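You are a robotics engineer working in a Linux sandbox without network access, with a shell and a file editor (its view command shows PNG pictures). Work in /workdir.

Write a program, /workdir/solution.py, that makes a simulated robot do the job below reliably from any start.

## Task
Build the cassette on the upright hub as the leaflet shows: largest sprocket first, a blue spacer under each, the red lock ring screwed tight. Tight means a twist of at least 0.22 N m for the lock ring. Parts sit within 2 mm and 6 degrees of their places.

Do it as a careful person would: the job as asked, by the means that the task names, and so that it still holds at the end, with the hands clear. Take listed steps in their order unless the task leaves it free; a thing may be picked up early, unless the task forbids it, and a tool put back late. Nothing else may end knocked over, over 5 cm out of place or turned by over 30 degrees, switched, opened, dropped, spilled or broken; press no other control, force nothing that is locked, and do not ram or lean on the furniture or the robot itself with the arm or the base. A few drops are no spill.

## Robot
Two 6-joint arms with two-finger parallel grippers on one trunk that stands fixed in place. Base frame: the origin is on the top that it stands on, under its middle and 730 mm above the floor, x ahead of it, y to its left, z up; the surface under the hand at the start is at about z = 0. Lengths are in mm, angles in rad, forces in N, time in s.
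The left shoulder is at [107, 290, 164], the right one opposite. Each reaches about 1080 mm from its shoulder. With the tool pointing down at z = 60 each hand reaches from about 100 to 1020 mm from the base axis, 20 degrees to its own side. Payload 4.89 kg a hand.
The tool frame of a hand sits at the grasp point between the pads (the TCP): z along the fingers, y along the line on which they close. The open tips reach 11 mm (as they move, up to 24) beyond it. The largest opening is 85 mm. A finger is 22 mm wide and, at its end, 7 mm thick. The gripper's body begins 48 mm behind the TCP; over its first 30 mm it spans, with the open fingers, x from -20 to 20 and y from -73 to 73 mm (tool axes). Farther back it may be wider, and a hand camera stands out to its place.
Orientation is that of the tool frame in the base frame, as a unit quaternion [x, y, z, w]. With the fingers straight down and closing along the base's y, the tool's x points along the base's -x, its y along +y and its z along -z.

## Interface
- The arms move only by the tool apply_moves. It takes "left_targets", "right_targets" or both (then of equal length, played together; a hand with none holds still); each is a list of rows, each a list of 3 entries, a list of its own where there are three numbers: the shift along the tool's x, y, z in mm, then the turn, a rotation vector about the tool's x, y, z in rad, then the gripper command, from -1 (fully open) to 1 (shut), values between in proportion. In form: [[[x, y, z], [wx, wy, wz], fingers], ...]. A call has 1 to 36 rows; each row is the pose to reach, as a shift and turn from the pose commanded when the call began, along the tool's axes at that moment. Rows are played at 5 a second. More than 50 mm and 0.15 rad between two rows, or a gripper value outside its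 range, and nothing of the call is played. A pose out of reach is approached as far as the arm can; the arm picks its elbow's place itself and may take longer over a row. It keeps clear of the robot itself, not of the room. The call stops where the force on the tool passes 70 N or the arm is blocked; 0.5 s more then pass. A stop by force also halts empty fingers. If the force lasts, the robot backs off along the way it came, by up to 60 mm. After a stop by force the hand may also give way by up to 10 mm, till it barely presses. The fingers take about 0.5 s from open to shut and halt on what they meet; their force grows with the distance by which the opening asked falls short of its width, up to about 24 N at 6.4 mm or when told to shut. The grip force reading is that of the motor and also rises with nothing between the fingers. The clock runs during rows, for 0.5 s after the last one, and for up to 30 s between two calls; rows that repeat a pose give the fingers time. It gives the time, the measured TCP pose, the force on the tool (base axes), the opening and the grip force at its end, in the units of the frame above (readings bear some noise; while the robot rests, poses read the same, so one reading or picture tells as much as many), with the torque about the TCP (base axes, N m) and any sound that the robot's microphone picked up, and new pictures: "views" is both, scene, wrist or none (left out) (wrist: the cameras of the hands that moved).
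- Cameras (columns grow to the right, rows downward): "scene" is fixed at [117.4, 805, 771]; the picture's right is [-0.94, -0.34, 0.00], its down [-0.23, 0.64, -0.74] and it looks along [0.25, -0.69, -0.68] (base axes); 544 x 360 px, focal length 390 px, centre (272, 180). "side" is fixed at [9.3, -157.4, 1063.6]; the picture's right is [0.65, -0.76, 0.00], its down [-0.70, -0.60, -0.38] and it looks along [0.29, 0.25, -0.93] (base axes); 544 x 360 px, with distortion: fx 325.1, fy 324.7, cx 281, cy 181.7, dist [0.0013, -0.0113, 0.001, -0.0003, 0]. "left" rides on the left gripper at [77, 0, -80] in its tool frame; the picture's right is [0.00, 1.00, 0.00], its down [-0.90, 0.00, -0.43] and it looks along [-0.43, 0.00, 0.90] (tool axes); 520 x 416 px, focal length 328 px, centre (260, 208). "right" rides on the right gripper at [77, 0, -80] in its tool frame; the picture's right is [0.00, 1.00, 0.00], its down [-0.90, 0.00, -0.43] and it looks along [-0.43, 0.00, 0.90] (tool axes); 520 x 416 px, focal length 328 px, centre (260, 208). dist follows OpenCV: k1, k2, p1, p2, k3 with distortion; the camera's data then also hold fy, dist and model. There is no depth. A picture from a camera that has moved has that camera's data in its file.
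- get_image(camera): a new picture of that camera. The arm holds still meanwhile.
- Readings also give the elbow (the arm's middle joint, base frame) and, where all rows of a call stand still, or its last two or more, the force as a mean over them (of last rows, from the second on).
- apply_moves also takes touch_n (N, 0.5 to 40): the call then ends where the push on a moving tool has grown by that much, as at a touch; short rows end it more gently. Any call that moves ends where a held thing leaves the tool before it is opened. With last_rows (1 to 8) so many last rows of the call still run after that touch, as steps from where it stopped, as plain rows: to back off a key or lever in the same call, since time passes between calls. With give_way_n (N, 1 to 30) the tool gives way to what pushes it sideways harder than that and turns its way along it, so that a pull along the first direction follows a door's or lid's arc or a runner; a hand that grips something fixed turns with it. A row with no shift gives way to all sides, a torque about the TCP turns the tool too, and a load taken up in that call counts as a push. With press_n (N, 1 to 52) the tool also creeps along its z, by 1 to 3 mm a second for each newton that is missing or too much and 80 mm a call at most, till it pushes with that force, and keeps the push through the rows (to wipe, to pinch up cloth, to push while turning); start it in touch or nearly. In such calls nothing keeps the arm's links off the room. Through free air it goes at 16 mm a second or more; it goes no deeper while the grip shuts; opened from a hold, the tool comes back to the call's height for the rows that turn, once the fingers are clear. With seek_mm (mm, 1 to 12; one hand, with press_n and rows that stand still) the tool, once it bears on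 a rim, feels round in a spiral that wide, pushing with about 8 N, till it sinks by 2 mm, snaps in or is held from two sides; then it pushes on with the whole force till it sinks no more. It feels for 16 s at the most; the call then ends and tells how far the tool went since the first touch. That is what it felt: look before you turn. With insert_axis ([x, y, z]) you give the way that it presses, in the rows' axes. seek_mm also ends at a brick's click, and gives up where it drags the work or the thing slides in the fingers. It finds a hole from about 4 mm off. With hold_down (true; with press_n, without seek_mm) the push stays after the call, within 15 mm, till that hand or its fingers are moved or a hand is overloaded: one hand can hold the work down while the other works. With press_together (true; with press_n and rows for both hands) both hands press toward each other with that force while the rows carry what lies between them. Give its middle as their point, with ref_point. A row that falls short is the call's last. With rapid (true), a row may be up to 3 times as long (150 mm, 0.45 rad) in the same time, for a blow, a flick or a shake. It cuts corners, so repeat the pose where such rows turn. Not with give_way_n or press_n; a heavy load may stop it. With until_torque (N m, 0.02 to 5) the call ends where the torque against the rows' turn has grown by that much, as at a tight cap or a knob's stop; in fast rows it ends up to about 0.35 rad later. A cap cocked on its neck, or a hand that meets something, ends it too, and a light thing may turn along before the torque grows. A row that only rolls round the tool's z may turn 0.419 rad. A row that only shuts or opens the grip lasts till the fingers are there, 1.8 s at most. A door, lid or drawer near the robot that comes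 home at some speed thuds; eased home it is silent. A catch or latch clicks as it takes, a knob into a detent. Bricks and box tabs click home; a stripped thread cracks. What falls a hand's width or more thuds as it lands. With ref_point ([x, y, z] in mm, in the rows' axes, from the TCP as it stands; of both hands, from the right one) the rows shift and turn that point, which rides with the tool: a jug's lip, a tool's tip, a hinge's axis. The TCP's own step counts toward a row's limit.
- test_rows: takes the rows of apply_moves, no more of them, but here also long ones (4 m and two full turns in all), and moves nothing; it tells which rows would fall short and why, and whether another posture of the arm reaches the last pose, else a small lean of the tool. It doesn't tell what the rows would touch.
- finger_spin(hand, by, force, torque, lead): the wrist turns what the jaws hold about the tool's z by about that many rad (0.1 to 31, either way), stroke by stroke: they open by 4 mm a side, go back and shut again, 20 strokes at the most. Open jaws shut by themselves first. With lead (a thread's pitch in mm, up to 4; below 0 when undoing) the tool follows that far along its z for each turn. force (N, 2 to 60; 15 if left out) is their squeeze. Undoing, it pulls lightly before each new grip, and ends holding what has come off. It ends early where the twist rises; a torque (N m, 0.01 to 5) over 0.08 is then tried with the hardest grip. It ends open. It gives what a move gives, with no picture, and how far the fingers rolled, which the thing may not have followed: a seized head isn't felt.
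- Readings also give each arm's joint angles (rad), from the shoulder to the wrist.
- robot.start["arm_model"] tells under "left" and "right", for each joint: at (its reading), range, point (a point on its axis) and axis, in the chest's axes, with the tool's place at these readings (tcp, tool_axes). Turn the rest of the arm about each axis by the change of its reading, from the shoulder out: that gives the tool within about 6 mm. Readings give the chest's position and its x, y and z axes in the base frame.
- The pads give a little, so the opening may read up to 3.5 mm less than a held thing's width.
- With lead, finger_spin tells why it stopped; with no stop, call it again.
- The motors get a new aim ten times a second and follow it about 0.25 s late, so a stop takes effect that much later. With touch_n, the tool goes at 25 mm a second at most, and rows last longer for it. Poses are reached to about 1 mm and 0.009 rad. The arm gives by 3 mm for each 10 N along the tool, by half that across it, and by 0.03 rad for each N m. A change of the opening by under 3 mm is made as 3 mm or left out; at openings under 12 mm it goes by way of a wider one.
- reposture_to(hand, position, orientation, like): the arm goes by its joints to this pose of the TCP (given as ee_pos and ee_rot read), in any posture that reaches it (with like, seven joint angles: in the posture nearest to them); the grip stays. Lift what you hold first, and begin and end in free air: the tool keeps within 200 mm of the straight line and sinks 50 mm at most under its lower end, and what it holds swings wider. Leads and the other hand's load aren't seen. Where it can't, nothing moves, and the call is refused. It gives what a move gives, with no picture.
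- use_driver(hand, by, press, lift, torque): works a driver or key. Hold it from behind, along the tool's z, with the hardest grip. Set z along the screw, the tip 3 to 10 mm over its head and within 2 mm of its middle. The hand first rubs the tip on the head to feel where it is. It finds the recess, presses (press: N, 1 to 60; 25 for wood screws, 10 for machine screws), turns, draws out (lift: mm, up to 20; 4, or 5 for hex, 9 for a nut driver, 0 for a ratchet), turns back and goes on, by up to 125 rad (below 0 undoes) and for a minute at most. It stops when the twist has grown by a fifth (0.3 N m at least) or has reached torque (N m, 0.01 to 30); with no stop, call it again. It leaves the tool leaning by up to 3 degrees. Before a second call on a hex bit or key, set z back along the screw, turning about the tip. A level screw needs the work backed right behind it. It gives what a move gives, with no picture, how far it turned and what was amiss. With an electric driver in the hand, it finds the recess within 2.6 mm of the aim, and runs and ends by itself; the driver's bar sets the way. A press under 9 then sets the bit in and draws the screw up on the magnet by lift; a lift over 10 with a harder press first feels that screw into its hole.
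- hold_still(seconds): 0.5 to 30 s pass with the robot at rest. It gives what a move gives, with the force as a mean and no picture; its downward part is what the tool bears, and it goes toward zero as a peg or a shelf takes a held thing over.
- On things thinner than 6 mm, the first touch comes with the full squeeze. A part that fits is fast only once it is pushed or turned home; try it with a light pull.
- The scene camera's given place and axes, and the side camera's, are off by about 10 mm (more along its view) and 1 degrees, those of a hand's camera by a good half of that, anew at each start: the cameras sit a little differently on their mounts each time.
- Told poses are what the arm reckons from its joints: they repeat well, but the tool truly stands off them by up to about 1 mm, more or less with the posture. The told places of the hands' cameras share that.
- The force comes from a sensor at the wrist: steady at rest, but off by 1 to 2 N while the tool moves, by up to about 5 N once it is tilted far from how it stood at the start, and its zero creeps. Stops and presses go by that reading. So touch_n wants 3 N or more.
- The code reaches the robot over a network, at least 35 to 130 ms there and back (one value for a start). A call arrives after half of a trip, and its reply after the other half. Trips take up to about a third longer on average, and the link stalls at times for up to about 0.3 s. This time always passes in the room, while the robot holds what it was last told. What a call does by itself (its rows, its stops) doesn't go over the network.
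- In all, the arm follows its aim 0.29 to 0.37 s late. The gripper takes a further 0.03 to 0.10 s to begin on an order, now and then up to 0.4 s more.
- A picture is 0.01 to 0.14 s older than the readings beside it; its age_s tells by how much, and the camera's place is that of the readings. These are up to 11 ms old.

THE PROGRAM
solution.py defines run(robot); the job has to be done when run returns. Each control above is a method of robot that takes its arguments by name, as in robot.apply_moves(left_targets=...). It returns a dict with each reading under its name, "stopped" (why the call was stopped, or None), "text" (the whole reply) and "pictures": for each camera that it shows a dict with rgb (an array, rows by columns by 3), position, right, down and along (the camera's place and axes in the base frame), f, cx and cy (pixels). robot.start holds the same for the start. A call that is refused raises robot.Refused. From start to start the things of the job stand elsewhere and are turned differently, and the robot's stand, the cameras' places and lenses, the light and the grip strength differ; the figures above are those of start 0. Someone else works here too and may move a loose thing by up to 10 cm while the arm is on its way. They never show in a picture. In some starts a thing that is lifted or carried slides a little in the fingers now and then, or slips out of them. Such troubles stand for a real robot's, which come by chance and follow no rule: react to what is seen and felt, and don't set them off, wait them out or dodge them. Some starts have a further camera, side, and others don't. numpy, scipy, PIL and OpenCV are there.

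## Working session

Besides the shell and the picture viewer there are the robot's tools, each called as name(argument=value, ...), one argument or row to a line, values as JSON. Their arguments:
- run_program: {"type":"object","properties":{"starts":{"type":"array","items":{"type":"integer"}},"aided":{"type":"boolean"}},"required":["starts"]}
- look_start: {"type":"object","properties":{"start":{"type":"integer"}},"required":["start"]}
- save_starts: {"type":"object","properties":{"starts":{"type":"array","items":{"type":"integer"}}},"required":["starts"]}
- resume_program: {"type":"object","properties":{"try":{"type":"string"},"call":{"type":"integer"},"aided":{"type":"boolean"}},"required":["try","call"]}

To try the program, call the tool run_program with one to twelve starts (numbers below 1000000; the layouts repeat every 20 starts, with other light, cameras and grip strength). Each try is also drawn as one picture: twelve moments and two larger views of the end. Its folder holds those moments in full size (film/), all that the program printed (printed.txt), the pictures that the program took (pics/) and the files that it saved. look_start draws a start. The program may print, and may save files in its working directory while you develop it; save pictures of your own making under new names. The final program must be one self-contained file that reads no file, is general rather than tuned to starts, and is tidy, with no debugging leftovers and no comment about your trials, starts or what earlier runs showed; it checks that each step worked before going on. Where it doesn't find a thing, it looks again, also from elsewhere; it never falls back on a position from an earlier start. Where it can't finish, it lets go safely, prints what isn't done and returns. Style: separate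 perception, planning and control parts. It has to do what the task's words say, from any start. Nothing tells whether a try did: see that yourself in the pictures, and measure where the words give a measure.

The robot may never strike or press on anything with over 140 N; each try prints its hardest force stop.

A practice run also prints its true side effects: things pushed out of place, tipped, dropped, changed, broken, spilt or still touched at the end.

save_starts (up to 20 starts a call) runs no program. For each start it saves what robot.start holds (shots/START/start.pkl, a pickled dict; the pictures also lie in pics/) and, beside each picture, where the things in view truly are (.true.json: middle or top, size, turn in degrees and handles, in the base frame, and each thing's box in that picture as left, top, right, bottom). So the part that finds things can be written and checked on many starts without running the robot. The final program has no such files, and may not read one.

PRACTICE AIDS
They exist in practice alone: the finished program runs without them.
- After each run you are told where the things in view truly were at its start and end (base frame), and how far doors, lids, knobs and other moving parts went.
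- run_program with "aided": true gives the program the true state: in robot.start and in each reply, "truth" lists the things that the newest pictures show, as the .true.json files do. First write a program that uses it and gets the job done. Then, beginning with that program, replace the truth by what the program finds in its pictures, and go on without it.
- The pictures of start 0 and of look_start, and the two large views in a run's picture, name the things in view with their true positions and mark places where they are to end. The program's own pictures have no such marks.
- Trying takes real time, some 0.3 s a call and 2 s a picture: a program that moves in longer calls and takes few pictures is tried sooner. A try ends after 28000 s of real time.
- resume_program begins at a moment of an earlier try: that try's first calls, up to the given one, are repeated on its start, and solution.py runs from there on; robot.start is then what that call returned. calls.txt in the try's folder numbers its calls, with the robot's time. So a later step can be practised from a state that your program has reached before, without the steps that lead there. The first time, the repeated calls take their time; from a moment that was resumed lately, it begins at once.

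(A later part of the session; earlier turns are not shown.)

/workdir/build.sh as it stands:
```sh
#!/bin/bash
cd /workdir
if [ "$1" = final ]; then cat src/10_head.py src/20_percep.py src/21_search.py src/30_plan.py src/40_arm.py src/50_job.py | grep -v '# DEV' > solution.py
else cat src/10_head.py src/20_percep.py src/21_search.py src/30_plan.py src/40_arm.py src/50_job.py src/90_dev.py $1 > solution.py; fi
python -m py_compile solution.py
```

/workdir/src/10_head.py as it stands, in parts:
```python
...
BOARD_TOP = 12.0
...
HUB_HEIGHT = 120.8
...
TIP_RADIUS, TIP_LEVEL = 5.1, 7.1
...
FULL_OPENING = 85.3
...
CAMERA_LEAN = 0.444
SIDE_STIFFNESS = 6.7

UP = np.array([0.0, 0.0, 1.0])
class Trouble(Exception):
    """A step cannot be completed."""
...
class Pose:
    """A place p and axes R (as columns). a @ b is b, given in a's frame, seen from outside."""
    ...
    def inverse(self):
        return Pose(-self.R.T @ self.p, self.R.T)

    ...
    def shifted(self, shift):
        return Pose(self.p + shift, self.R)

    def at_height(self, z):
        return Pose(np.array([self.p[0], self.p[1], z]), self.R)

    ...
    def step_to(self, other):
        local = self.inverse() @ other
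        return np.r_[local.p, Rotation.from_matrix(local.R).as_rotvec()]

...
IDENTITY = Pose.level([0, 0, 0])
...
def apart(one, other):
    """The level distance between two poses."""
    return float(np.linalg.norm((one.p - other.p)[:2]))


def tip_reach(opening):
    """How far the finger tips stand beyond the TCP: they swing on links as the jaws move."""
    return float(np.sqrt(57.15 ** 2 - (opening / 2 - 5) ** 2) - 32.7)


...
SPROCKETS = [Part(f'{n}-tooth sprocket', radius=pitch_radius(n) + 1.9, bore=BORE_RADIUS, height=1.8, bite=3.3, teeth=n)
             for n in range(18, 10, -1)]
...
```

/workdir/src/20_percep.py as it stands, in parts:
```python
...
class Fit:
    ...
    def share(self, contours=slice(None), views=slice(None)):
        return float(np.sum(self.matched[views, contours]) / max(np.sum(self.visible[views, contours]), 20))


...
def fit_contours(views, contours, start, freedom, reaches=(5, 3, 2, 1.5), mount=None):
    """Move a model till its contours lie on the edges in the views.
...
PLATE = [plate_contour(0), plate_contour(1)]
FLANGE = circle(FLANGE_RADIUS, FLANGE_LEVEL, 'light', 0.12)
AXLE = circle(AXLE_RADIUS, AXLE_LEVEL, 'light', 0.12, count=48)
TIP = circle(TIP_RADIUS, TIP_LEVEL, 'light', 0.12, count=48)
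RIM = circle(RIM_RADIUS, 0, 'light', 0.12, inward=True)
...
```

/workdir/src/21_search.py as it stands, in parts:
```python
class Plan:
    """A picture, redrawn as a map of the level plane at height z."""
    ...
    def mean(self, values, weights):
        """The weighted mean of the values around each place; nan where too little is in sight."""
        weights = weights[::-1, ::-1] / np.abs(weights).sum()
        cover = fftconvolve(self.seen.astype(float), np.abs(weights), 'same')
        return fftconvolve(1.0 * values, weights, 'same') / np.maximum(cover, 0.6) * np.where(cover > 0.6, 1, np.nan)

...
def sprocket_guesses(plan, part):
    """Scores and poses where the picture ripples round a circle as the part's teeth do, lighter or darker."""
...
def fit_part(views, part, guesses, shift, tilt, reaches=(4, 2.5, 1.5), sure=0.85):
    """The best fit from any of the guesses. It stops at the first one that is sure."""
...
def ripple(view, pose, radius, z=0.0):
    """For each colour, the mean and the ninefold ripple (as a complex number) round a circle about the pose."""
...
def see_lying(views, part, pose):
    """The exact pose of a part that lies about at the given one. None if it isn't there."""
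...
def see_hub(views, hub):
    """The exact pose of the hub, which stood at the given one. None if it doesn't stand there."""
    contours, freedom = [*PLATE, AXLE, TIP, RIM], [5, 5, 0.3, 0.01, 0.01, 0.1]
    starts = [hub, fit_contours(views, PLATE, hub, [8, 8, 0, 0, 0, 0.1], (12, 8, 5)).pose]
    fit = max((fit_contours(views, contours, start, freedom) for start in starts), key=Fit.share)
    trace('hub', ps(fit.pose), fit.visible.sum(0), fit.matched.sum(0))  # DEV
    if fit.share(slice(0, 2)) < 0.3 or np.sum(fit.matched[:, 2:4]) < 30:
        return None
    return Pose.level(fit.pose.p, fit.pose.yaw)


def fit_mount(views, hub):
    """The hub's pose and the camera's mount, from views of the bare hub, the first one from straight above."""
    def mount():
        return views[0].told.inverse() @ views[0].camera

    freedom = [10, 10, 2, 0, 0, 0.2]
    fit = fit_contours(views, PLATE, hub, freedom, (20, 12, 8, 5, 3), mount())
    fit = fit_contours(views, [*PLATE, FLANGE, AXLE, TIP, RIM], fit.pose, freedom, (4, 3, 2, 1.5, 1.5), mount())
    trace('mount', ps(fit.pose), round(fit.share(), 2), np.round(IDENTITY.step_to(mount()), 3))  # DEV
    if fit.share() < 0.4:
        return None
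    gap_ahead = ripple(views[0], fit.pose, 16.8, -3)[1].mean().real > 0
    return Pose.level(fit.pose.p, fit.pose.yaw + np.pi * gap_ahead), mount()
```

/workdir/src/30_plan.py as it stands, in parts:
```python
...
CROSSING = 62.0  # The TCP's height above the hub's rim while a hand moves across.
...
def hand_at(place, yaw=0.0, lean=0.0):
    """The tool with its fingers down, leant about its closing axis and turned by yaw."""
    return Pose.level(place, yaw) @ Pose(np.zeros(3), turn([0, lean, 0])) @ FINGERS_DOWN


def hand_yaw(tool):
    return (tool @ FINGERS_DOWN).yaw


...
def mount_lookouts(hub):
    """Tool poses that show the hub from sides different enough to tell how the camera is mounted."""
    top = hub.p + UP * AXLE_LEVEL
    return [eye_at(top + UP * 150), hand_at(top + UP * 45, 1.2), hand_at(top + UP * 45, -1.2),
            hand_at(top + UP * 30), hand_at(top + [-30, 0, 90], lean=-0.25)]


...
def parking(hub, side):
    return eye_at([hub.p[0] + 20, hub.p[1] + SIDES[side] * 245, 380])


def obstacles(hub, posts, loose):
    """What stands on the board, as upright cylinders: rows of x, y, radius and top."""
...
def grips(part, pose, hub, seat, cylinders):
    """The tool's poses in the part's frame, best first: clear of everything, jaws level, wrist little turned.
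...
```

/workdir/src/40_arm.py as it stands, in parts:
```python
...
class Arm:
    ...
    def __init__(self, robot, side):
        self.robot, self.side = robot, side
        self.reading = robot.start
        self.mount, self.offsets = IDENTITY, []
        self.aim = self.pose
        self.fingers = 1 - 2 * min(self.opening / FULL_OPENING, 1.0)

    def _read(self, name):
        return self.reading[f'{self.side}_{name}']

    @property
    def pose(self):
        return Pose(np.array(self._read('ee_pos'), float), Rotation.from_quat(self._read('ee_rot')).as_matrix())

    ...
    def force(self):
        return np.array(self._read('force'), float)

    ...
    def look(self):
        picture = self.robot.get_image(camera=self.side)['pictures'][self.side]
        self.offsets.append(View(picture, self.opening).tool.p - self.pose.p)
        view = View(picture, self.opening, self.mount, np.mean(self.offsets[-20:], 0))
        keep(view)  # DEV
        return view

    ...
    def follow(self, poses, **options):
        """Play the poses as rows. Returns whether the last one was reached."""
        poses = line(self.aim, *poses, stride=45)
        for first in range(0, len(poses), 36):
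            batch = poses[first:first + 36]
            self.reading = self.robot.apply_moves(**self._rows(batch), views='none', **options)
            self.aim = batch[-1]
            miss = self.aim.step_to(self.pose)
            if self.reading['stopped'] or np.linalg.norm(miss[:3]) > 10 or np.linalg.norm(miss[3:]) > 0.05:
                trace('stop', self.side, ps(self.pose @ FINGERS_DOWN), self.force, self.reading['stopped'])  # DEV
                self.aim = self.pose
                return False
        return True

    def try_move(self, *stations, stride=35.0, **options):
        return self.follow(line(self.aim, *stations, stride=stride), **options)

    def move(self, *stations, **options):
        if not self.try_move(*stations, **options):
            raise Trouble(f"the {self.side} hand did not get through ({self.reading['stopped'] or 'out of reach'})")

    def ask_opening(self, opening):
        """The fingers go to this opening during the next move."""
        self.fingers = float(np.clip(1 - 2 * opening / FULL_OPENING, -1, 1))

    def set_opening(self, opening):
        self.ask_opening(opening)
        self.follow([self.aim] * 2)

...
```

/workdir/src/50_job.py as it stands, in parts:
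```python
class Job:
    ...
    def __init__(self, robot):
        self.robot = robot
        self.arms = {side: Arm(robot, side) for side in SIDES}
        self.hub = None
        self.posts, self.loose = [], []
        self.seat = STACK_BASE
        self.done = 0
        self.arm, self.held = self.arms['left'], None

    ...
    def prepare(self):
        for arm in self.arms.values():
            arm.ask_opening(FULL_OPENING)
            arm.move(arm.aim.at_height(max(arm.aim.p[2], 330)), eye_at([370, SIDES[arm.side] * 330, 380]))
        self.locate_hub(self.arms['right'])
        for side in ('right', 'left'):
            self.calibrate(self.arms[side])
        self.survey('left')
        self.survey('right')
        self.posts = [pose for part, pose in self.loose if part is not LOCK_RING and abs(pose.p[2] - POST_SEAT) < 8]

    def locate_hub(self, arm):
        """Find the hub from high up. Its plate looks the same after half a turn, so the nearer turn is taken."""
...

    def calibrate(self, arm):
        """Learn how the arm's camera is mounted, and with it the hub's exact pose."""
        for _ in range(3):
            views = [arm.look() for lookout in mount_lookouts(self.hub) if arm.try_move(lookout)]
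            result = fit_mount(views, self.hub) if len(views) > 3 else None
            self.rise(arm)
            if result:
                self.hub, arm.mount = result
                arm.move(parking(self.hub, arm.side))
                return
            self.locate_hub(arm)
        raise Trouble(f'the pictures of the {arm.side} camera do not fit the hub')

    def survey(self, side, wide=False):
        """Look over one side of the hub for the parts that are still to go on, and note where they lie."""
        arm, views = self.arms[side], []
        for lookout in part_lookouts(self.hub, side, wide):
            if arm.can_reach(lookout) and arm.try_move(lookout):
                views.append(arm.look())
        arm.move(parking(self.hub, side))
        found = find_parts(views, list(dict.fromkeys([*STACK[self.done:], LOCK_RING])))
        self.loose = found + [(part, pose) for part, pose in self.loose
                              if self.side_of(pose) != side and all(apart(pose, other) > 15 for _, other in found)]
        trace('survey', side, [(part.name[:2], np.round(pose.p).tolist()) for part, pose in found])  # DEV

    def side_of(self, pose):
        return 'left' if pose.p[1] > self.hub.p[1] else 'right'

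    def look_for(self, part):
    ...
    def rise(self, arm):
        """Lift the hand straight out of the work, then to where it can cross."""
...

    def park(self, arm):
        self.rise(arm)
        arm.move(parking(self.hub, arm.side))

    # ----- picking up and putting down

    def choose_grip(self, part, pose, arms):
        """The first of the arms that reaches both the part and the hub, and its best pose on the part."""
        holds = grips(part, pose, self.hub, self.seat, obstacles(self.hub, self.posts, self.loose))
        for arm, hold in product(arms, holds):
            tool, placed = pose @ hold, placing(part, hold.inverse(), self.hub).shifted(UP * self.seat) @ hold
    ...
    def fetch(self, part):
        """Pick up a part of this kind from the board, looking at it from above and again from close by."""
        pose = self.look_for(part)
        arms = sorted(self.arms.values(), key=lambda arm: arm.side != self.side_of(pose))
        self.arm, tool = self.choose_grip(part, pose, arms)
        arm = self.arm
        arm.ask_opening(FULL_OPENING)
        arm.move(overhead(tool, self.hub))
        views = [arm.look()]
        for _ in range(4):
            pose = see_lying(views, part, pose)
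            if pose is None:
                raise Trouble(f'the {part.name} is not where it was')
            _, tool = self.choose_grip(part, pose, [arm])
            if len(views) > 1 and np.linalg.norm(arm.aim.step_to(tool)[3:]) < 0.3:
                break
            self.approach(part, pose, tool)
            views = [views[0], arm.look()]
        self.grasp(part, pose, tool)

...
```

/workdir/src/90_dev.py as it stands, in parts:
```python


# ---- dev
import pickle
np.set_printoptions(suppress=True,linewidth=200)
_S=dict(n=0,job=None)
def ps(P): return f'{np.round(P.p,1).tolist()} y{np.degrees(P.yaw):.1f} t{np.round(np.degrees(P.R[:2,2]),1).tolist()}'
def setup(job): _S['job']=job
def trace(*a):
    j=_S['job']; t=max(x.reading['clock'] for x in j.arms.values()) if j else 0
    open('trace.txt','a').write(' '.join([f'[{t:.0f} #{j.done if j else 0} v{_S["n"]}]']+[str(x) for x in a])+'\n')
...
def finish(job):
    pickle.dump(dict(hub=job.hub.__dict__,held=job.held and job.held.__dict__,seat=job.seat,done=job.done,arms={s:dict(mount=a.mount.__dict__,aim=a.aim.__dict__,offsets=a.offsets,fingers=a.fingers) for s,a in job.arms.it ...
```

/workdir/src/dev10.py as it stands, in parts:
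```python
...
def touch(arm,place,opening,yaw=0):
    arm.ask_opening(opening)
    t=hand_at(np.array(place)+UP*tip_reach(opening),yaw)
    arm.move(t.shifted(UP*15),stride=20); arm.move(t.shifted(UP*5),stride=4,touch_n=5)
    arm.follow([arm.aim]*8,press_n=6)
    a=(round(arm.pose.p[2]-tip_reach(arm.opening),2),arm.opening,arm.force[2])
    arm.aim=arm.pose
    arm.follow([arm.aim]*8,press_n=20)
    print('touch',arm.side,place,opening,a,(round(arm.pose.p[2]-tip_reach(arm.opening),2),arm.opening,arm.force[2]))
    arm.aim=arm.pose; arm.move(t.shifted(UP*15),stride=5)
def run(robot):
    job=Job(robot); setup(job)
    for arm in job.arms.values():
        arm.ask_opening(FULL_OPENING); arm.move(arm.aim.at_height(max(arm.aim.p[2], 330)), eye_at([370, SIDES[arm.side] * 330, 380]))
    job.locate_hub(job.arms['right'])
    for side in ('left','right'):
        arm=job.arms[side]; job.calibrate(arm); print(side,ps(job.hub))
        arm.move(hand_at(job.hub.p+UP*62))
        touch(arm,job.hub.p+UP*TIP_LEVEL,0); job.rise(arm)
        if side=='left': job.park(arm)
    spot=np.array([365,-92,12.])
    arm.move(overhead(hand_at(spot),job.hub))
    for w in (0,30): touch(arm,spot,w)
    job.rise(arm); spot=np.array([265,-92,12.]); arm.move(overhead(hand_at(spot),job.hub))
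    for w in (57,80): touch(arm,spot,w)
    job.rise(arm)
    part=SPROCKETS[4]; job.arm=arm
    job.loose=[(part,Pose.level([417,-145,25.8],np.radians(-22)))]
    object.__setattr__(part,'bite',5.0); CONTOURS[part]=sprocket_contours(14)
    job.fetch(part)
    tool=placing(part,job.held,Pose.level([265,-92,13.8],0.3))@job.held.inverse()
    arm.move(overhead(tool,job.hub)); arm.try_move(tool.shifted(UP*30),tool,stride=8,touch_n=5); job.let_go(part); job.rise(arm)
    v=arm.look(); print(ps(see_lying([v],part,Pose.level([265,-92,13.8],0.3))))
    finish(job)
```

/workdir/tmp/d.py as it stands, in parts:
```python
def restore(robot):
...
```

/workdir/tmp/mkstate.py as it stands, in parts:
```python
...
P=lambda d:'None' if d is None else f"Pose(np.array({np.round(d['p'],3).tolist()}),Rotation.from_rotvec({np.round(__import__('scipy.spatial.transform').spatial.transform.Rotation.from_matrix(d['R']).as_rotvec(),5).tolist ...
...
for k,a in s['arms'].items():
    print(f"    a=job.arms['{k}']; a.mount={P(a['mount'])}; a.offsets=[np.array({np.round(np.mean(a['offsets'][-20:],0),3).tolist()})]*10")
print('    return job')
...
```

View /workdir/runs/023_start5/film.png

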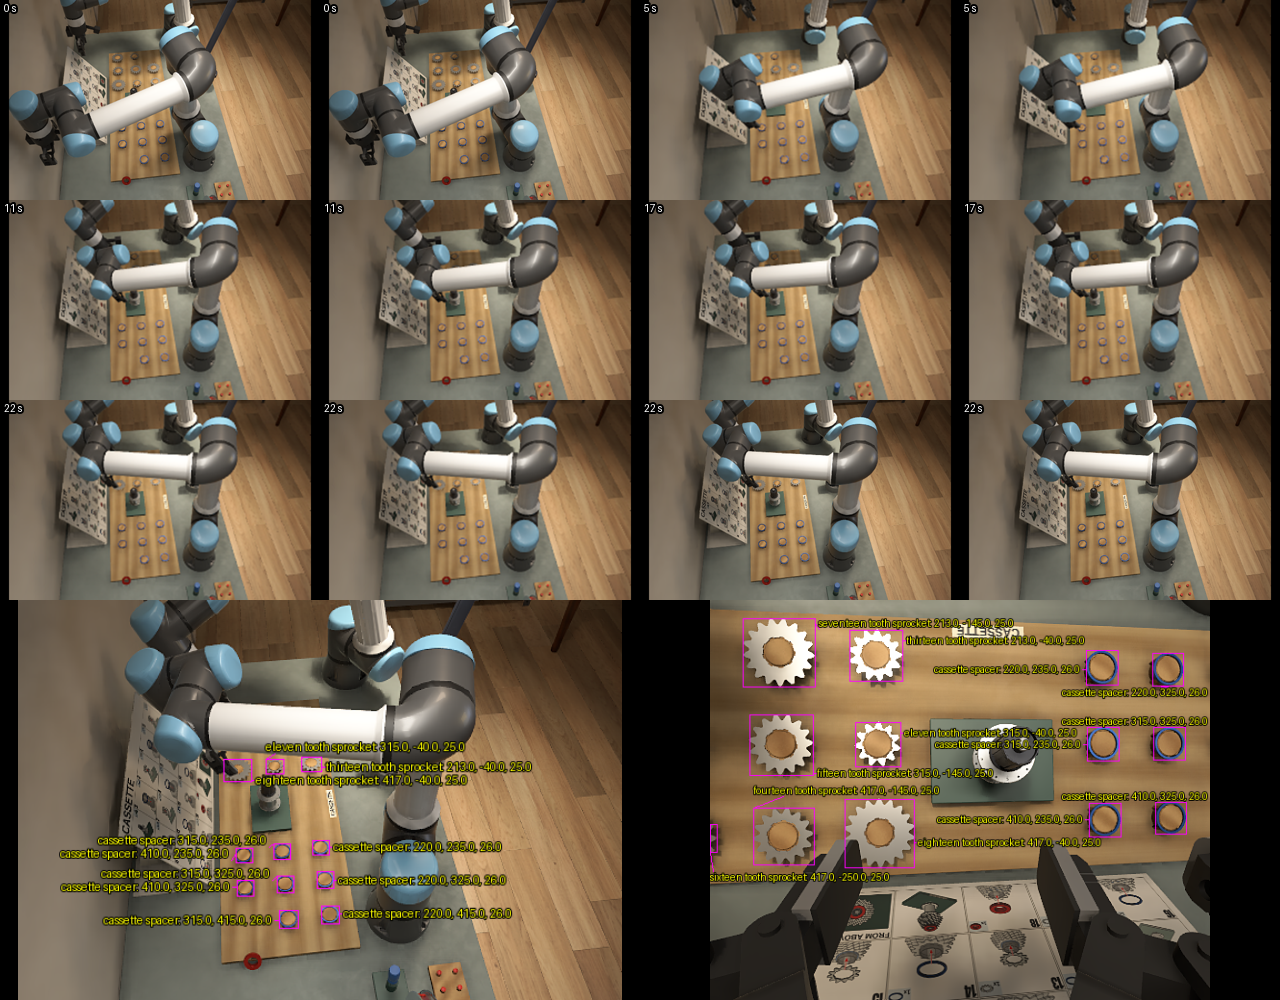

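```bash
cd /workdir && python - <<'E'
p='src/50_job.py'; s=open(p).read()
s=s.replace('''    def park(self, arm):
        self.rise(arm)
        arm.move(parking(self.hub, arm.side))
''','''    def park(self, arm):
        self.rise(arm)
        arm.move(parking(self.hub, arm.side))

    def use(self, arm):
        """Work with this arm from now on. The other one leaves the middle first."""
        if arm is not self.arm:
            self.park(self.arm)
        self.arm = arm
''')
s=s.replace("self.arm, self.held = self.arms['left'], None","self.arm, self.held = self.arms['right'], None")
s=s.replace('''        for _ in range(3):
            views = [arm.look() for lookout in mount_lookouts''','''        self.use(arm)
        for _ in range(3):
            views = [arm.look() for lookout in mount_lookouts''')
s=s.replace('''        self.arm, tool = self.choose_grip(part, pose, arms)
        arm = self.arm
''','''        arm, tool = self.choose_grip(part, pose, arms)
        self.use(arm)
''')
open(p,'w').write(s)
E
./build.sh src/dev10.py
```

```text
(no output)
```

run_program(
  starts=[5],
  aided=true,
)

```text
start 5: the program crashed; ended at 78 s after 46 calls; force stops 0; side effects: cas board is still touched; picture: runs/024_start5/film.png
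truly, at the start (base frame, mm): cassette spacer middle [220.0, 235.0, 26.0], turned -90.0 degrees; eighteen tooth sprocket middle [417.0, -40.0, 25.0], turned -90.0 degrees; cassette spacer middle [220.0, 325.0, 26.0], turned -90.0 degrees; seventeen tooth sprocket middle [213.0, -145.0, 25.0], turned -73.0 degrees; cassette spacer middle [220.0, 415.0, 26.0], turned -90.0 degrees; sixteen tooth sprocket middle [417.0, -250.0, 25.0], turned -56.0 degrees; cassette spacer middle [315.0, 235.0, 26.0], turned -90.0 degrees; fifteen tooth sprocket middle [315.0, -145.0, 25.0], turned -39.0 degrees; cassette spacer middle [315.0, 325.0, 26.0], turned -90.0 degrees; fourteen tooth sprocket middle [417.0, -145.0, 25.0], turned -22.0 degrees; cassette spacer middle [315.0, 415.0, 26.0], turned -90.0 degrees; thirteen tooth sprocket middle [213.0, -40.0, 25.0], turned -5.0 degrees; twelve tooth sprocket middle [315.0, -250.0, 25.0], turned 12.0 degrees; cassette spacer middle [410.0, 325.0, 26.0], turned -90.0 degrees; eleven tooth sprocket middle [315.0, -40.0, 25.0], turned 29.0 degrees; lock ring middle [401.0, 499.0, 15.0], turned 137.0 degrees
truly, at the end (base frame, mm): cassette spacer middle [220.0, 235.0, 26.0], turned -90.0 degrees; eighteen tooth sprocket middle [417.0, -40.0, 25.0], turned -90.0 degrees; cassette spacer middle [220.0, 325.0, 26.0], turned -90.0 degrees; seventeen tooth sprocket middle [213.0, -145.0, 25.0], turned -73.0 degrees; cassette spacer middle [220.0, 415.0, 26.0], turned -90.0 degrees; sixteen tooth sprocket middle [417.0, -250.0, 25.0], turned -56.0 degrees; cassette spacer middle [315.0, 235.0, 26.0], turned -90.0 degrees; fifteen tooth sprocket middle [315.0, -145.0, 25.0], turned -39.0 degrees; cassette spacer middle [315.0,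 325.0, 26.0], turned -90.0 degrees; fourteen tooth sprocket middle [417.0, -145.0, 25.0], turned -22.0 degrees; cassette spacer middle [315.0, 415.0, 26.0], turned -90.0 degrees; thirteen tooth sprocket middle [213.0, -40.0, 25.0], turned -5.0 degrees; cassette spacer middle [410.0, 235.0, 26.0], turned -90.0 degrees; twelve tooth sprocket middle [315.0, -250.0, 25.0], turned 12.0 degrees; cassette spacer middle [410.0, 325.0, 26.0], turned -90.0 degrees; eleven tooth sprocket middle [315.0, -40.0, 25.0], turned 29.0 degrees
left [334.3, 95.4, 133.7] y-89.4 t[0.0, 0.0]
touch left [334.32431632  95.3627388  140.81173637] 0 (np.float64(139.77), 0.0, np.float64(6.4)) (np.float64(139.77), 0.0, np.float64(21.9))
right [335.1, 94.1, 134.9] y-90.4 t[0.0, 0.0]
touch right [335.07802948  94.06595014 142.04783386] 0 (np.float64(140.47), 0.0, np.float64(5.4)) (np.float64(140.47), 0.0, np.float64(21.7))
Traceback (most recent call last):
  File "solution.py", line 1161, in run
    for w in (0,30): touch(arm,spot,w)
                     ~~~~~^^^^^^^^^^^^
  File "solution.py", line 1142, in touch
    arm.move(t.shifted(UP*15),stride=20); arm.move(t.shifted(UP*5),stride=4,touch_n=5)
                                          ~~~~~~~~^^^^^^^^^^^^^^^^^^^^^^^^^^^^^^^^^^^^
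  File "solution.py", line 777, in move
    raise Trouble(f"the {self.side} hand did not get through ({self.reading['stopped'] or 'out of reach'})")
<run_path>.Trouble: the right hand did not get through (stopped in row 3 (right hand): the force on the tool changed by as much as was asked; the commanded pose now lies on the row's line, as far along as the tool got)
```

```bash
cd /workdir && cut -c1-200 runs/024_start5/trace.txt | tail -4; tail -6 runs/024_start5/calls.txt
```

```text
[25 #0 v6] mount [334.3, 95.4, 133.7] y90.6 t[0.0, 0.0] 0.68 [-0.986 -1.062 -0.118 -0.002  0.01  -0.015]
[57 #0 v11] mount [335.1, 94.1, 134.9] y-90.4 t[0.0, 0.0] 0.68 [ 4.117  4.886 -2.453 -0.002 -0.002  0.002]
[78 #0 v11] stop right [364.4, -91.9, 36.1] y-0.3 t[0.0, 0.0] [0.2 0.1 1. ] stopped in row 3 (right hand): the force on the tool changed by as much as was asked; the commanded pose now lies on the row
41 69.8 s apply_moves
42 71.3 s apply_moves
43 72.5 s apply_moves
44 74.4 s apply_moves
45 76.8 s apply_moves
46 78.2 s apply_moves
```

```bash
cd /workdir && python - <<'E'
p='src/40_arm.py'; s=open(p).read()
s=s.replace('''                self.aim = self.pose
                return False
        return True
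''','''                self.aim = self.pose
                return False
            if 'press_n' in options or np.linalg.norm(miss[:3]) > 2 + np.linalg.norm(self.force) / STIFFNESS:
                self.aim = self.pose.shifted(-self.force / [SIDE_STIFFNESS, SIDE_STIFFNESS, STIFFNESS])
        return True
''')
s=s.replace("            if self.reading['stopped'] or np.linalg.norm(miss[:3]) > 10 or","            if self.reading['stopped'] or np.linalg.norm(miss[:3]) > 12 or")
open(p,'w').write(s)
p='src/10_head.py'; s=open(p).read()
s=s.replace("SIDE_STIFFNESS = 6.7","STIFFNESS, SIDE_STIFFNESS = 3.3, 6.7")
open(p,'w').write(s)
p='src/dev10.py'; s=open(p).read()
old=s[s.index("    arm.follow([arm.aim]*8,press_n=6)"):s.index("def run")]
s=s.replace(old,'''    arm.try_move(t.shifted(UP*-3.5),stride=1.5)
    print('touch',arm.side,np.round(place),opening,round(arm.pose.p[2]-tip_reach(arm.opening),2),arm.opening,arm.force)
    arm.move(t.shifted(UP*15),stride=5)
''')
open(p,'w').write(s)
E
./build.sh src/dev10.py
```

```text
(no output)
```

run_program(
  starts=[5],
  aided=true,
)

```text
start 5: the program crashed; ended at 99 s after 60 calls; force stops 0; side effects: none; picture: runs/025_start5/film.png
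truly, at the start (base frame, mm): cassette spacer middle [220.0, 235.0, 26.0], turned -90.0 degrees; eighteen tooth sprocket middle [417.0, -40.0, 25.0], turned -90.0 degrees; cassette spacer middle [220.0, 325.0, 26.0], turned -90.0 degrees; seventeen tooth sprocket middle [213.0, -145.0, 25.0], turned -73.0 degrees; cassette spacer middle [220.0, 415.0, 26.0], turned -90.0 degrees; sixteen tooth sprocket middle [417.0, -250.0, 25.0], turned -56.0 degrees; cassette spacer middle [315.0, 235.0, 26.0], turned -90.0 degrees; fifteen tooth sprocket middle [315.0, -145.0, 25.0], turned -39.0 degrees; cassette spacer middle [315.0, 325.0, 26.0], turned -90.0 degrees; fourteen tooth sprocket middle [417.0, -145.0, 25.0], turned -22.0 degrees; cassette spacer middle [315.0, 415.0, 26.0], turned -90.0 degrees; thirteen tooth sprocket middle [213.0, -40.0, 25.0], turned -5.0 degrees; twelve tooth sprocket middle [315.0, -250.0, 25.0], turned 12.0 degrees; cassette spacer middle [410.0, 325.0, 26.0], turned -90.0 degrees; eleven tooth sprocket middle [315.0, -40.0, 25.0], turned 29.0 degrees; lock ring middle [401.0, 499.0, 15.0], turned 137.0 degrees
truly, at the end (base frame, mm): cassette spacer middle [220.0, 235.0, 26.0], turned -90.0 degrees; eighteen tooth sprocket middle [417.0, -40.0, 25.0], turned -90.0 degrees; cassette spacer middle [220.0, 325.0, 26.0], turned -90.0 degrees; seventeen tooth sprocket middle [213.0, -145.0, 25.0], turned -73.0 degrees; cassette spacer middle [220.0, 415.0, 26.0], turned -90.0 degrees; sixteen tooth sprocket middle [417.0, -250.0, 25.0], turned -56.0 degrees; cassette spacer middle [315.0, 235.0, 26.0], turned -90.0 degrees; fifteen tooth sprocket middle [315.0, -145.0, 25.0], turned -39.0 degrees; cassette spacer middle [315.0,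 325.0, 26.0], turned -90.0 degrees; fourteen tooth sprocket middle [417.0, -145.0, 25.0], turned -22.0 degrees; cassette spacer middle [315.0, 415.0, 26.0], turned -90.0 degrees; thirteen tooth sprocket middle [213.0, -40.0, 25.0], turned -5.0 degrees; cassette spacer middle [410.0, 235.0, 26.0], turned -90.0 degrees; twelve tooth sprocket middle [315.0, -250.0, 25.0], turned 12.0 degrees; cassette spacer middle [410.0, 325.0, 26.0], turned -90.0 degrees; eleven tooth sprocket middle [315.0, -40.0, 25.0], turned 29.0 degrees
left [334.4, 95.4, 133.3] y-89.2 t[0.0, 0.0]
touch left [334.  95. 140.] 0 139.77 0.0 [-1.6  1.   8.2]
right [334.9, 94.1, 135.0] y-90.5 t[0.0, 0.0]
touch right [335.  94. 142.] 0 140.57 0.0 [-0.4 -0.1  3.5]
touch right [365. -92.  12.] 0 11.97 0.0 [-2.4 -1.4  8.7]
touch right [365. -92.  12.] 30 12.13 30.0 [-3.2 -1.1 11.5]
touch right [265. -92.  12.] 57 12.24 57.6 [-2.6 -0.9 11.5]
touch right [265. -92.  12.] 80 12.54 82.8 [-2.2  0.  10.4]
Traceback (most recent call last):
  File "solution.py", line 1162, in run
    for w in (57,80): touch(arm,spot,w)
                      ~~~~~^^^^^^^^^^^^
  File "solution.py", line 1147, in touch
    arm.move(t.shifted(UP*15),stride=5)
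    ~~~~~~~~^^^^^^^^^^^^^^^^^^^^^^^^^^^
  File "solution.py", line 779, in move
    raise Trouble(f"the {self.side} hand did not get through ({self.reading['stopped'] or 'out of reach'})")
<run_path>.Trouble: the right hand did not get through (stopped in row 4 (right hand): the held thing left the tool; the commanded pose is now the measured one)
```

```bash
cd /workdir && python - <<'E'
p='src/21_search.py'; s=open(p).read()
old=s[s.index('def fit_mount'):]
new='''def fit_mount(views, hub, leeway):
    """The hub's pose and the camera's mount, from views of the bare hub, the first one from straight above.

    leeway is how far the hub's height may be off the given one.
    """
    def mount():
        return views[0].told.inverse() @ views[0].camera

    freedom = [10, 10, leeway, 0, 0, 0.2]
    fit = fit_contours(views, PLATE, hub, freedom, (20, 12, 8, 5, 3), mount())
    fit = fit_contours(views, [*PLATE, FLANGE, AXLE, TIP, RIM], fit.pose, freedom, (4, 3, 2, 1.5, 1.5), mount())
    trace('mount', ps(fit.pose), round(fit.share(), 2), np.round(IDENTITY.step_to(mount()), 3))  # DEV
    if fit.share() < 0.4:
        return None
    gap_ahead = ripple(views[0], fit.pose, 16.8, -3)[1].mean().real > 0
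    return Pose.level(fit.pose.p, fit.pose.yaw + np.pi * gap_ahead), mount()
'''
s=s.replace(old,new).replace("[5, 5, 0.3, 0.01, 0.01, 0.1]","[5, 5, 0, 0.01, 0.01, 0.1]")
open(p,'w').write(s)
p='src/50_job.py'; s=open(p).read()
old=s[s.index('    def calibrate'):s.index('    def survey')]
new='''    def calibrate(self, arm):
        """Learn how the arm's camera is mounted, and with it the hub's exact pose. Touch settles the height."""
        self.use(arm)
        for _ in range(3):
            views = [arm.look() for lookout in mount_lookouts(self.hub) if arm.try_move(lookout)]
            result = fit_mount(views, self.hub, 2) if len(views) > 3 else None
            felt = result and self.feel_axle(result[0])
            result = felt and fit_mount(views, felt, 0)
            self.rise(arm)
            if result:
                self.hub, arm.mount = result
                arm.rim_height = self.hub.p[2]
                return
            self.locate_hub(arm)
        raise Trouble(f'the pictures of the {arm.side} camera do not fit the hub')

    def feel_axle(self, hub):
        """The hub at the height at which the shut fingers meet the tip of its axle. None if they don't."""
        arm, level = self.arm, TIP_LEVEL + tip_reach(0)
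        arm.ask_opening(0)
        arm.move(hand_at(hub.p + UP * CROSSING))
        arm.move(hand_at(hub.p + UP * (level + 6)), stride=6, touch_n=6)
        free = arm.force[2]
        arm.try_move(hand_at(hub.at_height(min(hub.p[2], BOARD_TOP + HUB_HEIGHT)).p + UP * (level - 3)), stride=1.5)
        trace('felt', round(arm.pose.p[2] - level, 2), arm.force)  # DEV
        return hub.at_height(arm.pose.p[2] - level) if arm.force[2] - free > 2.5 else None

'''
s=s.replace(old,new)
s=s.replace('''            self.park(self.arm)
        self.arm = arm
''','''            self.park(self.arm)
        self.arm, self.hub = arm, self.hub.at_height(arm.rim_height)
''')
s=s.replace('''        arm, views = self.arms[side], []
        for lookout in part_lookouts''','''        arm, views = self.arms[side], []
        self.use(arm)
        self.rise(arm)
        for lookout in part_lookouts''')
s=s.replace('''                views.append(arm.look())
        arm.move(parking(self.hub, side))
''','''                views.append(arm.look())
''')
s=s.replace('''        for side in ('right', 'left'):
            self.calibrate(self.arms[side])
        self.survey('left')
        self.survey('right')
''','''        for side in ('right', 'left'):
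            self.calibrate(self.arms[side])
            self.survey(side)
''')
open(p,'w').write(s)
p='src/40_arm.py'; s=open(p).read()
s=s.replace("        self.aim = self.pose\n        self.fingers =","        self.rim_height = BOARD_TOP + HUB_HEIGHT\n        self.aim = self.pose\n        self.fingers =")
s=s.replace("""        self.fingers = float(np.clip(1 - 2 * opening / FULL_OPENING, -1, 1))""","""        self.fingers = float(np.clip(1 - 2 * opening / FULL_OPENING, -1, 1))""")
open(p,'w').write(s)
p='src/90_dev.py'; s=open(p).read()
s=s.replace("fingers=a.fingers)","fingers=a.fingers,rim=a.rim_height)")
open(p,'w').write(s)
p='tmp/mkstate.py'; s=open(p).read()
s=s.replace("""a.mount={P(a['mount'])};""","""a.rim_height={a.get('rim',133.3):.2f}; a.mount={P(a['mount'])};""")
open(p,'w').write(s)
p='src/dev10.py'; s=open(p).read()
old=s[s.index("    for side in ('left'"):s.index("    part=SPROCKETS[4]")]
s=s.replace(old,'''    for side in ('left','right'):
        arm=job.arms[side]; job.calibrate(arm)
    job.park(arm)
''')
open(p,'w').write(s)
E
./build.sh src/dev10.py
```

```text
(no output)
```

run_program(
  starts=[5],
  aided=true,
)

```text
start 5: the program ran to its end; ended at 87 s after 51 calls; force stops 0; side effects: none; picture: runs/026_start5/film.png
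truly, at the start (base frame, mm): cassette spacer middle [220.0, 235.0, 26.0], turned -90.0 degrees; eighteen tooth sprocket middle [417.0, -40.0, 25.0], turned -90.0 degrees; cassette spacer middle [220.0, 325.0, 26.0], turned -90.0 degrees; seventeen tooth sprocket middle [213.0, -145.0, 25.0], turned -73.0 degrees; cassette spacer middle [220.0, 415.0, 26.0], turned -90.0 degrees; sixteen tooth sprocket middle [417.0, -250.0, 25.0], turned -56.0 degrees; cassette spacer middle [315.0, 235.0, 26.0], turned -90.0 degrees; fifteen tooth sprocket middle [315.0, -145.0, 25.0], turned -39.0 degrees; cassette spacer middle [315.0, 325.0, 26.0], turned -90.0 degrees; fourteen tooth sprocket middle [417.0, -145.0, 25.0], turned -22.0 degrees; cassette spacer middle [315.0, 415.0, 26.0], turned -90.0 degrees; thirteen tooth sprocket middle [213.0, -40.0, 25.0], turned -5.0 degrees; twelve tooth sprocket middle [315.0, -250.0, 25.0], turned 12.0 degrees; cassette spacer middle [410.0, 325.0, 26.0], turned -90.0 degrees; eleven tooth sprocket middle [315.0, -40.0, 25.0], turned 29.0 degrees; lock ring middle [401.0, 499.0, 15.0], turned 137.0 degrees
truly, at the end (base frame, mm): cassette spacer middle [220.0, 235.0, 26.0], turned -90.0 degrees; eighteen tooth sprocket middle [417.0, -40.0, 25.0], turned -90.0 degrees; cassette spacer middle [220.0, 325.0, 26.0], turned -90.0 degrees; seventeen tooth sprocket middle [213.0, -145.0, 25.0], turned -73.0 degrees; cassette spacer middle [220.0, 415.0, 26.0], turned -90.0 degrees; sixteen tooth sprocket middle [417.0, -250.0, 25.0], turned -56.0 degrees; cassette spacer middle [315.0, 235.0, 26.0], turned -90.0 degrees; fifteen tooth sprocket middle [315.0, -145.0, 25.0], turned -39.0 degrees; cassette spacer middle [315.0,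 325.0, 26.0], turned -90.0 degrees; fourteen tooth sprocket middle [265.0, -91.0, 13.0], turned 17.0 degrees; cassette spacer middle [315.0, 415.0, 26.0], turned -90.0 degrees; thirteen tooth sprocket middle [213.0, -40.0, 25.0], turned -5.0 degrees; cassette spacer middle [410.0, 235.0, 26.0], turned -90.0 degrees; twelve tooth sprocket middle [315.0, -250.0, 25.0], turned 12.0 degrees; cassette spacer middle [410.0, 325.0, 26.0], turned -90.0 degrees; eleven tooth sprocket middle [315.0, -40.0, 25.0], turned 29.0 degrees
[265.0, -92.2, 14.1] y17.0 t[0.0, 0.0]
```

```bash
cd /workdir && grep -E "felt|mount|pick|grip" runs/026_start5/trace.txt | cut -c1-160; ls runs/026_start5/v_* | wc -l; python tmp/mkstate.py runs/026_start5 14 > src/st26.py; cat > src/dev11.py <<'E'
def run(robot):
    job=restore(robot); arm=job.arm=job.arms['right']; part=SPROCKETS[4]; w=part.width
    pose=Pose.level([265,-92,13.8],0.3); object.__setattr__(part,'bite',1.8)
    def st(): return (arm.opening,arm.reading['right_finger_force'],round(arm.pose.p[2]-tip_reach(arm.opening),1),arm.force.tolist())
    for name,dz,steps,press in (('fast +.3',.3,[0],0),('slow +.3',.3,[w+2.5,w-0.8,0],0),('slow -.5',-.5,[w+2.5,w-0.8,0],0),('fast -.5',-.5,[0],0),('press4',0,[w+2.5,w-.8,0],4),('press10',0,[0],10),('slow -2',-2,[w+2.5,w-.8,0],0)):
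        arm.ask_opening(w+14); arm.move(hand_at([*pose.p[:2],120],hand_yaw(arm.aim))); v0=arm.look()
        pose=see_lying([v0],part,pose)
        if pose is None: print('lost'); break
        holds=grips(part,pose,job.hub,-20,obstacles(job.hub,[Pose.level([x,y,25]) for x in (213,315) for y in (-40,-145)],[(SPROCKETS[1],Pose.level([213,-145,26])),(SPROCKETS[3],Pose.level([315,-145,26]))]))
        tool=pose@holds[0]; arm.move(tool.shifted(UP*24))
        pose=see_lying([v0,arm.look()],part,pose); seen=pose.p[2]; pose=pose.at_height(13.8); tool=(pose@holds[0]).shifted(UP*dz)
        arm.ask_opening(w+6); arm.move(tool.shifted(UP*8),stride=4); arm.try_move(tool,stride=4); log=[st()]
        for o in steps:
            arm.ask_opening(o); arm.follow([arm.aim]*(4 if press else 2),**({'press_n':press} if press else {})); log.append(st())
        arm.look(); ok=arm.holds(part)
        if not ok: arm.set_opening(arm.opening+8)
        arm.try_move(tool.shifted(UP*15),stride=3); up=arm.opening
        print(name,ps(pose),'seen',round(seen,1),'OK' if arm.holds(part) else 'MISS',up,log)
        if arm.holds(part): arm.look(); arm.try_move(tool.shifted(UP*.5),stride=4)
        arm.set_opening(w+10); arm.try_move(tool.shifted(UP*30))
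E
cat src/st26.py src/dev11.py > tmp/d.py; ./build.sh tmp/d.py
```

```text
[24 #0 v6] mount [334.4, 95.3, 133.6] y90.5 t[0.0, 0.0] 0.68 [-0.799 -1.116  0.032 -0.002  0.009 -0.014]
[30 #0 v6] felt 132.87 [-2.1  0.3  8.7]
[30 #0 v6] mount [334.4, 95.4, 132.9] y-89.5 t[0.0, 0.0] 0.67 [-0.815 -1.433  0.66  -0.002  0.009 -0.015]
[48 #0 v11] mount [334.9, 94.1, 134.8] y-90.3 t[0.0, 0.0] 0.68 [ 3.651  4.86  -2.394 -0.002  0.001  0.   ]
[53 #0 v11] felt 133.57 [-1.1 -1.8  7.2]
[53 #0 v11] mount [334.8, 94.1, 133.6] y-90.4 t[0.0, 0.0] 0.66 [ 3.789  4.286 -1.34  -0.002 -0.     0.001]
[68 #0 v13] pick 14-tooth sprocket [416.4, -146.0, 25.8] y-22.3 t[0.0, 0.0] hand 42 0.0
[72 #0 v13] grip 60.7 [0.3 0.1 0. ] [ 0.1  0.1 -0.2]
14
```

resume_program(
  try="026_start5",
  call=51,
)

```text
start 5: the program crashed; ended at 89 s after 2 calls; force stops 0; side effects: none; picture: runs/027_start5/film.png
truly, at the start (base frame, mm): cassette spacer middle [220.0, 235.0, 26.0], turned -90.0 degrees; eighteen tooth sprocket middle [417.0, -40.0, 25.0], turned -90.0 degrees; cassette spacer middle [220.0, 325.0, 26.0], turned -90.0 degrees; seventeen tooth sprocket middle [213.0, -145.0, 25.0], turned -73.0 degrees; cassette spacer middle [220.0, 415.0, 26.0], turned -90.0 degrees; sixteen tooth sprocket middle [417.0, -250.0, 25.0], turned -56.0 degrees; cassette spacer middle [315.0, 235.0, 26.0], turned -90.0 degrees; fifteen tooth sprocket middle [315.0, -145.0, 25.0], turned -39.0 degrees; cassette spacer middle [315.0, 325.0, 26.0], turned -90.0 degrees; fourteen tooth sprocket middle [417.0, -145.0, 25.0], turned -22.0 degrees; cassette spacer middle [315.0, 415.0, 26.0], turned -90.0 degrees; thirteen tooth sprocket middle [213.0, -40.0, 25.0], turned -5.0 degrees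; twelve tooth sprocket middle [315.0, -250.0, 25.0], turned 12.0 degrees; cassette spacer middle [410.0, 325.0, 26.0], turned -90.0 degrees; eleven tooth sprocket middle [315.0, -40.0, 25.0], turned 29.0 degrees; lock ring middle [401.0, 499.0, 15.0], turned 137.0 degrees
truly, at the end (base frame, mm): cassette spacer middle [220.0, 235.0, 26.0], turned -90.0 degrees; eighteen tooth sprocket middle [417.0, -40.0, 25.0], turned -90.0 degrees; cassette spacer middle [220.0, 325.0, 26.0], turned -90.0 degrees; seventeen tooth sprocket middle [213.0, -145.0, 25.0], turned -73.0 degrees; cassette spacer middle [220.0, 415.0, 26.0], turned -90.0 degrees; sixteen tooth sprocket middle [417.0, -250.0, 25.0], turned -56.0 degrees; cassette spacer middle [315.0, 235.0, 26.0], turned -90.0 degrees; fifteen tooth sprocket middle [315.0, -145.0, 25.0], turned -39.0 degrees; cassette spacer middle [315.0, 325.0, 26.0], turned -90.0 degrees; fourteen tooth sprocket middle [265.0, -91.0, 13.0], turned 17.0 degrees; cassette spacer middle [315.0, 415.0, 26.0], turned -90.0 degrees; thirteen tooth sprocket middle [213.0, -40.0, 25.0], turned -5.0 degrees; cassette spacer middle [410.0, 235.0, 26.0], turned -90.0 degrees; twelve tooth sprocket middle [315.0, -250.0, 25.0], turned 12.0 degrees; cassette spacer middle [410.0, 325.0, 26.0], turned -90.0 degrees; eleven tooth sprocket middle [315.0, -40.0, 25.0], turned 29.0 degrees
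Traceback (most recent call last):
  File "solution.py", line 1175, in run
    pose=see_lying([v0],part,pose)
  File "solution.py", line 495, in see_lying
    fit = fit_part(views, part, guesses + tilted([pose], (0.25,))[1:], (5, 5, 3), 0.1, (8, 5, 2.5, 1.5))
  File "solution.py", line 434, in fit_part
    fit = fit_contours(views, CONTOURS[part], guess, [*shift, tilt, tilt, 0.1 if part.teeth else 0], reaches)
                              ~~~~~~~~^^^^^^
KeyError: Part(name='14-tooth sprocket', radius=np.float64(30.43664096721183), bore=16.35, height=1.8, bite=1.8, tint=None, teeth=14)
```

```bash
cd /workdir && sed -i "s/object.__setattr__(part,'bite',1.8)/object.__setattr__(part,'bite',1.8); CONTOURS[part]=sprocket_contours(14)/" src/dev11.py && cat src/st26.py src/dev11.py > tmp/d.py; ./build.sh tmp/d.py
```

```text
(no output)
```

resume_program(
  try="026_start5",
  call=51,
)

```text
start 5: the program ran to its end; ended at 101 s after 14 calls; force stops 0; side effects: none; picture: runs/028_start5/film.png
truly, at the start (base frame, mm): cassette spacer middle [220.0, 235.0, 26.0], turned -90.0 degrees; eighteen tooth sprocket middle [417.0, -40.0, 25.0], turned -90.0 degrees; cassette spacer middle [220.0, 325.0, 26.0], turned -90.0 degrees; seventeen tooth sprocket middle [213.0, -145.0, 25.0], turned -73.0 degrees; cassette spacer middle [220.0, 415.0, 26.0], turned -90.0 degrees; sixteen tooth sprocket middle [417.0, -250.0, 25.0], turned -56.0 degrees; cassette spacer middle [315.0, 235.0, 26.0], turned -90.0 degrees; fifteen tooth sprocket middle [315.0, -145.0, 25.0], turned -39.0 degrees; cassette spacer middle [315.0, 325.0, 26.0], turned -90.0 degrees; fourteen tooth sprocket middle [417.0, -145.0, 25.0], turned -22.0 degrees; cassette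 spacer middle [315.0, 415.0, 26.0], turned -90.0 degrees; thirteen tooth sprocket middle [213.0, -40.0, 25.0], turned -5.0 degrees; twelve tooth sprocket middle [315.0, -250.0, 25.0], turned 12.0 degrees; cassette spacer middle [410.0, 325.0, 26.0], turned -90.0 degrees; eleven tooth sprocket middle [315.0, -40.0, 25.0], turned 29.0 degrees; lock ring middle [401.0, 499.0, 15.0], turned 137.0 degrees
truly, at the end (base frame, mm): cassette spacer middle [220.0, 235.0, 26.0], turned -90.0 degrees; eighteen tooth sprocket middle [417.0, -40.0, 25.0], turned -90.0 degrees; cassette spacer middle [220.0, 325.0, 26.0], turned -90.0 degrees; seventeen tooth sprocket middle [213.0, -145.0, 25.0], turned -73.0 degrees; cassette spacer middle [220.0, 415.0, 26.0], turned -90.0 degrees; sixteen tooth sprocket middle [417.0, -250.0, 25.0], turned -56.0 degrees; cassette spacer middle [315.0, 235.0, 26.0], turned -90.0 degrees; fifteen tooth sprocket middle [315.0, -145.0, 25.0], turned -39.0 degrees; cassette spacer middle [315.0, 325.0, 26.0], turned -90.0 degrees; fourteen tooth sprocket middle [252.0, -90.0, 13.0], turned 17.0 degrees; cassette spacer middle [315.0, 415.0, 26.0], turned -90.0 degrees; thirteen tooth sprocket middle [213.0, -40.0, 25.0], turned -5.0 degrees; cassette spacer middle [410.0, 235.0, 26.0], turned -90.0 degrees; twelve tooth sprocket middle [315.0, -250.0, 25.0], turned 12.0 degrees; cassette spacer middle [410.0, 325.0, 26.0], turned -90.0 degrees; eleven tooth sprocket middle [315.0, -40.0, 25.0], turned 29.0 degrees
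fast +.3 [265.0, -91.8, 13.8] y17.0 t[0.0, 0.0] seen 13.5 MISS 7.9 [(66.5, 0.0, np.float64(13.7), [-0.2, 0.0, 0.3]), (0.0, 20.1, np.float64(13.4), [1.4, -1.1, 18.2])]
lost
```

```bash
cd /workdir && python - <<'E'
p='src/dev11.py'; s=open(p).read()
s=s.replace("(('fast +.3',.3,[0],0),","(")
s=s.replace("""        pose=see_lying([v0],part,pose)
""","""        gs=[g for sc,ps_ in sprocket_guesses(Plan(v0,13.8,1.0),part) for g in ps_ if apart(g,pose)<45]
        pose=see_lying([v0],part,fit_part([v0],part,gs+[pose],(5,5,1),0.05).pose)
""")
s=s.replace("round(arm.pose.p[2]-tip_reach(arm.opening),1)","float(round(arm.pose.p[2]-tip_reach(arm.opening),1))")
s=s.replace("""            arm.ask_opening(o); arm.follow([arm.aim]*(4 if press else 2),**({'press_n':press} if press else {})); log.append(st())
""","""            if arm.opening<w-3: break
            arm.ask_opening(o); arm.follow([arm.aim]*(4 if press else 2),**({'press_n':press} if press else {})); log.append(st()); arm.look()
""").replace("arm.look(); ok=","ok=")
open(p,'w').write(s)
E
cat src/st26.py src/dev11.py > tmp/d.py; ./build.sh tmp/d.py
```

```text
(no output)
```

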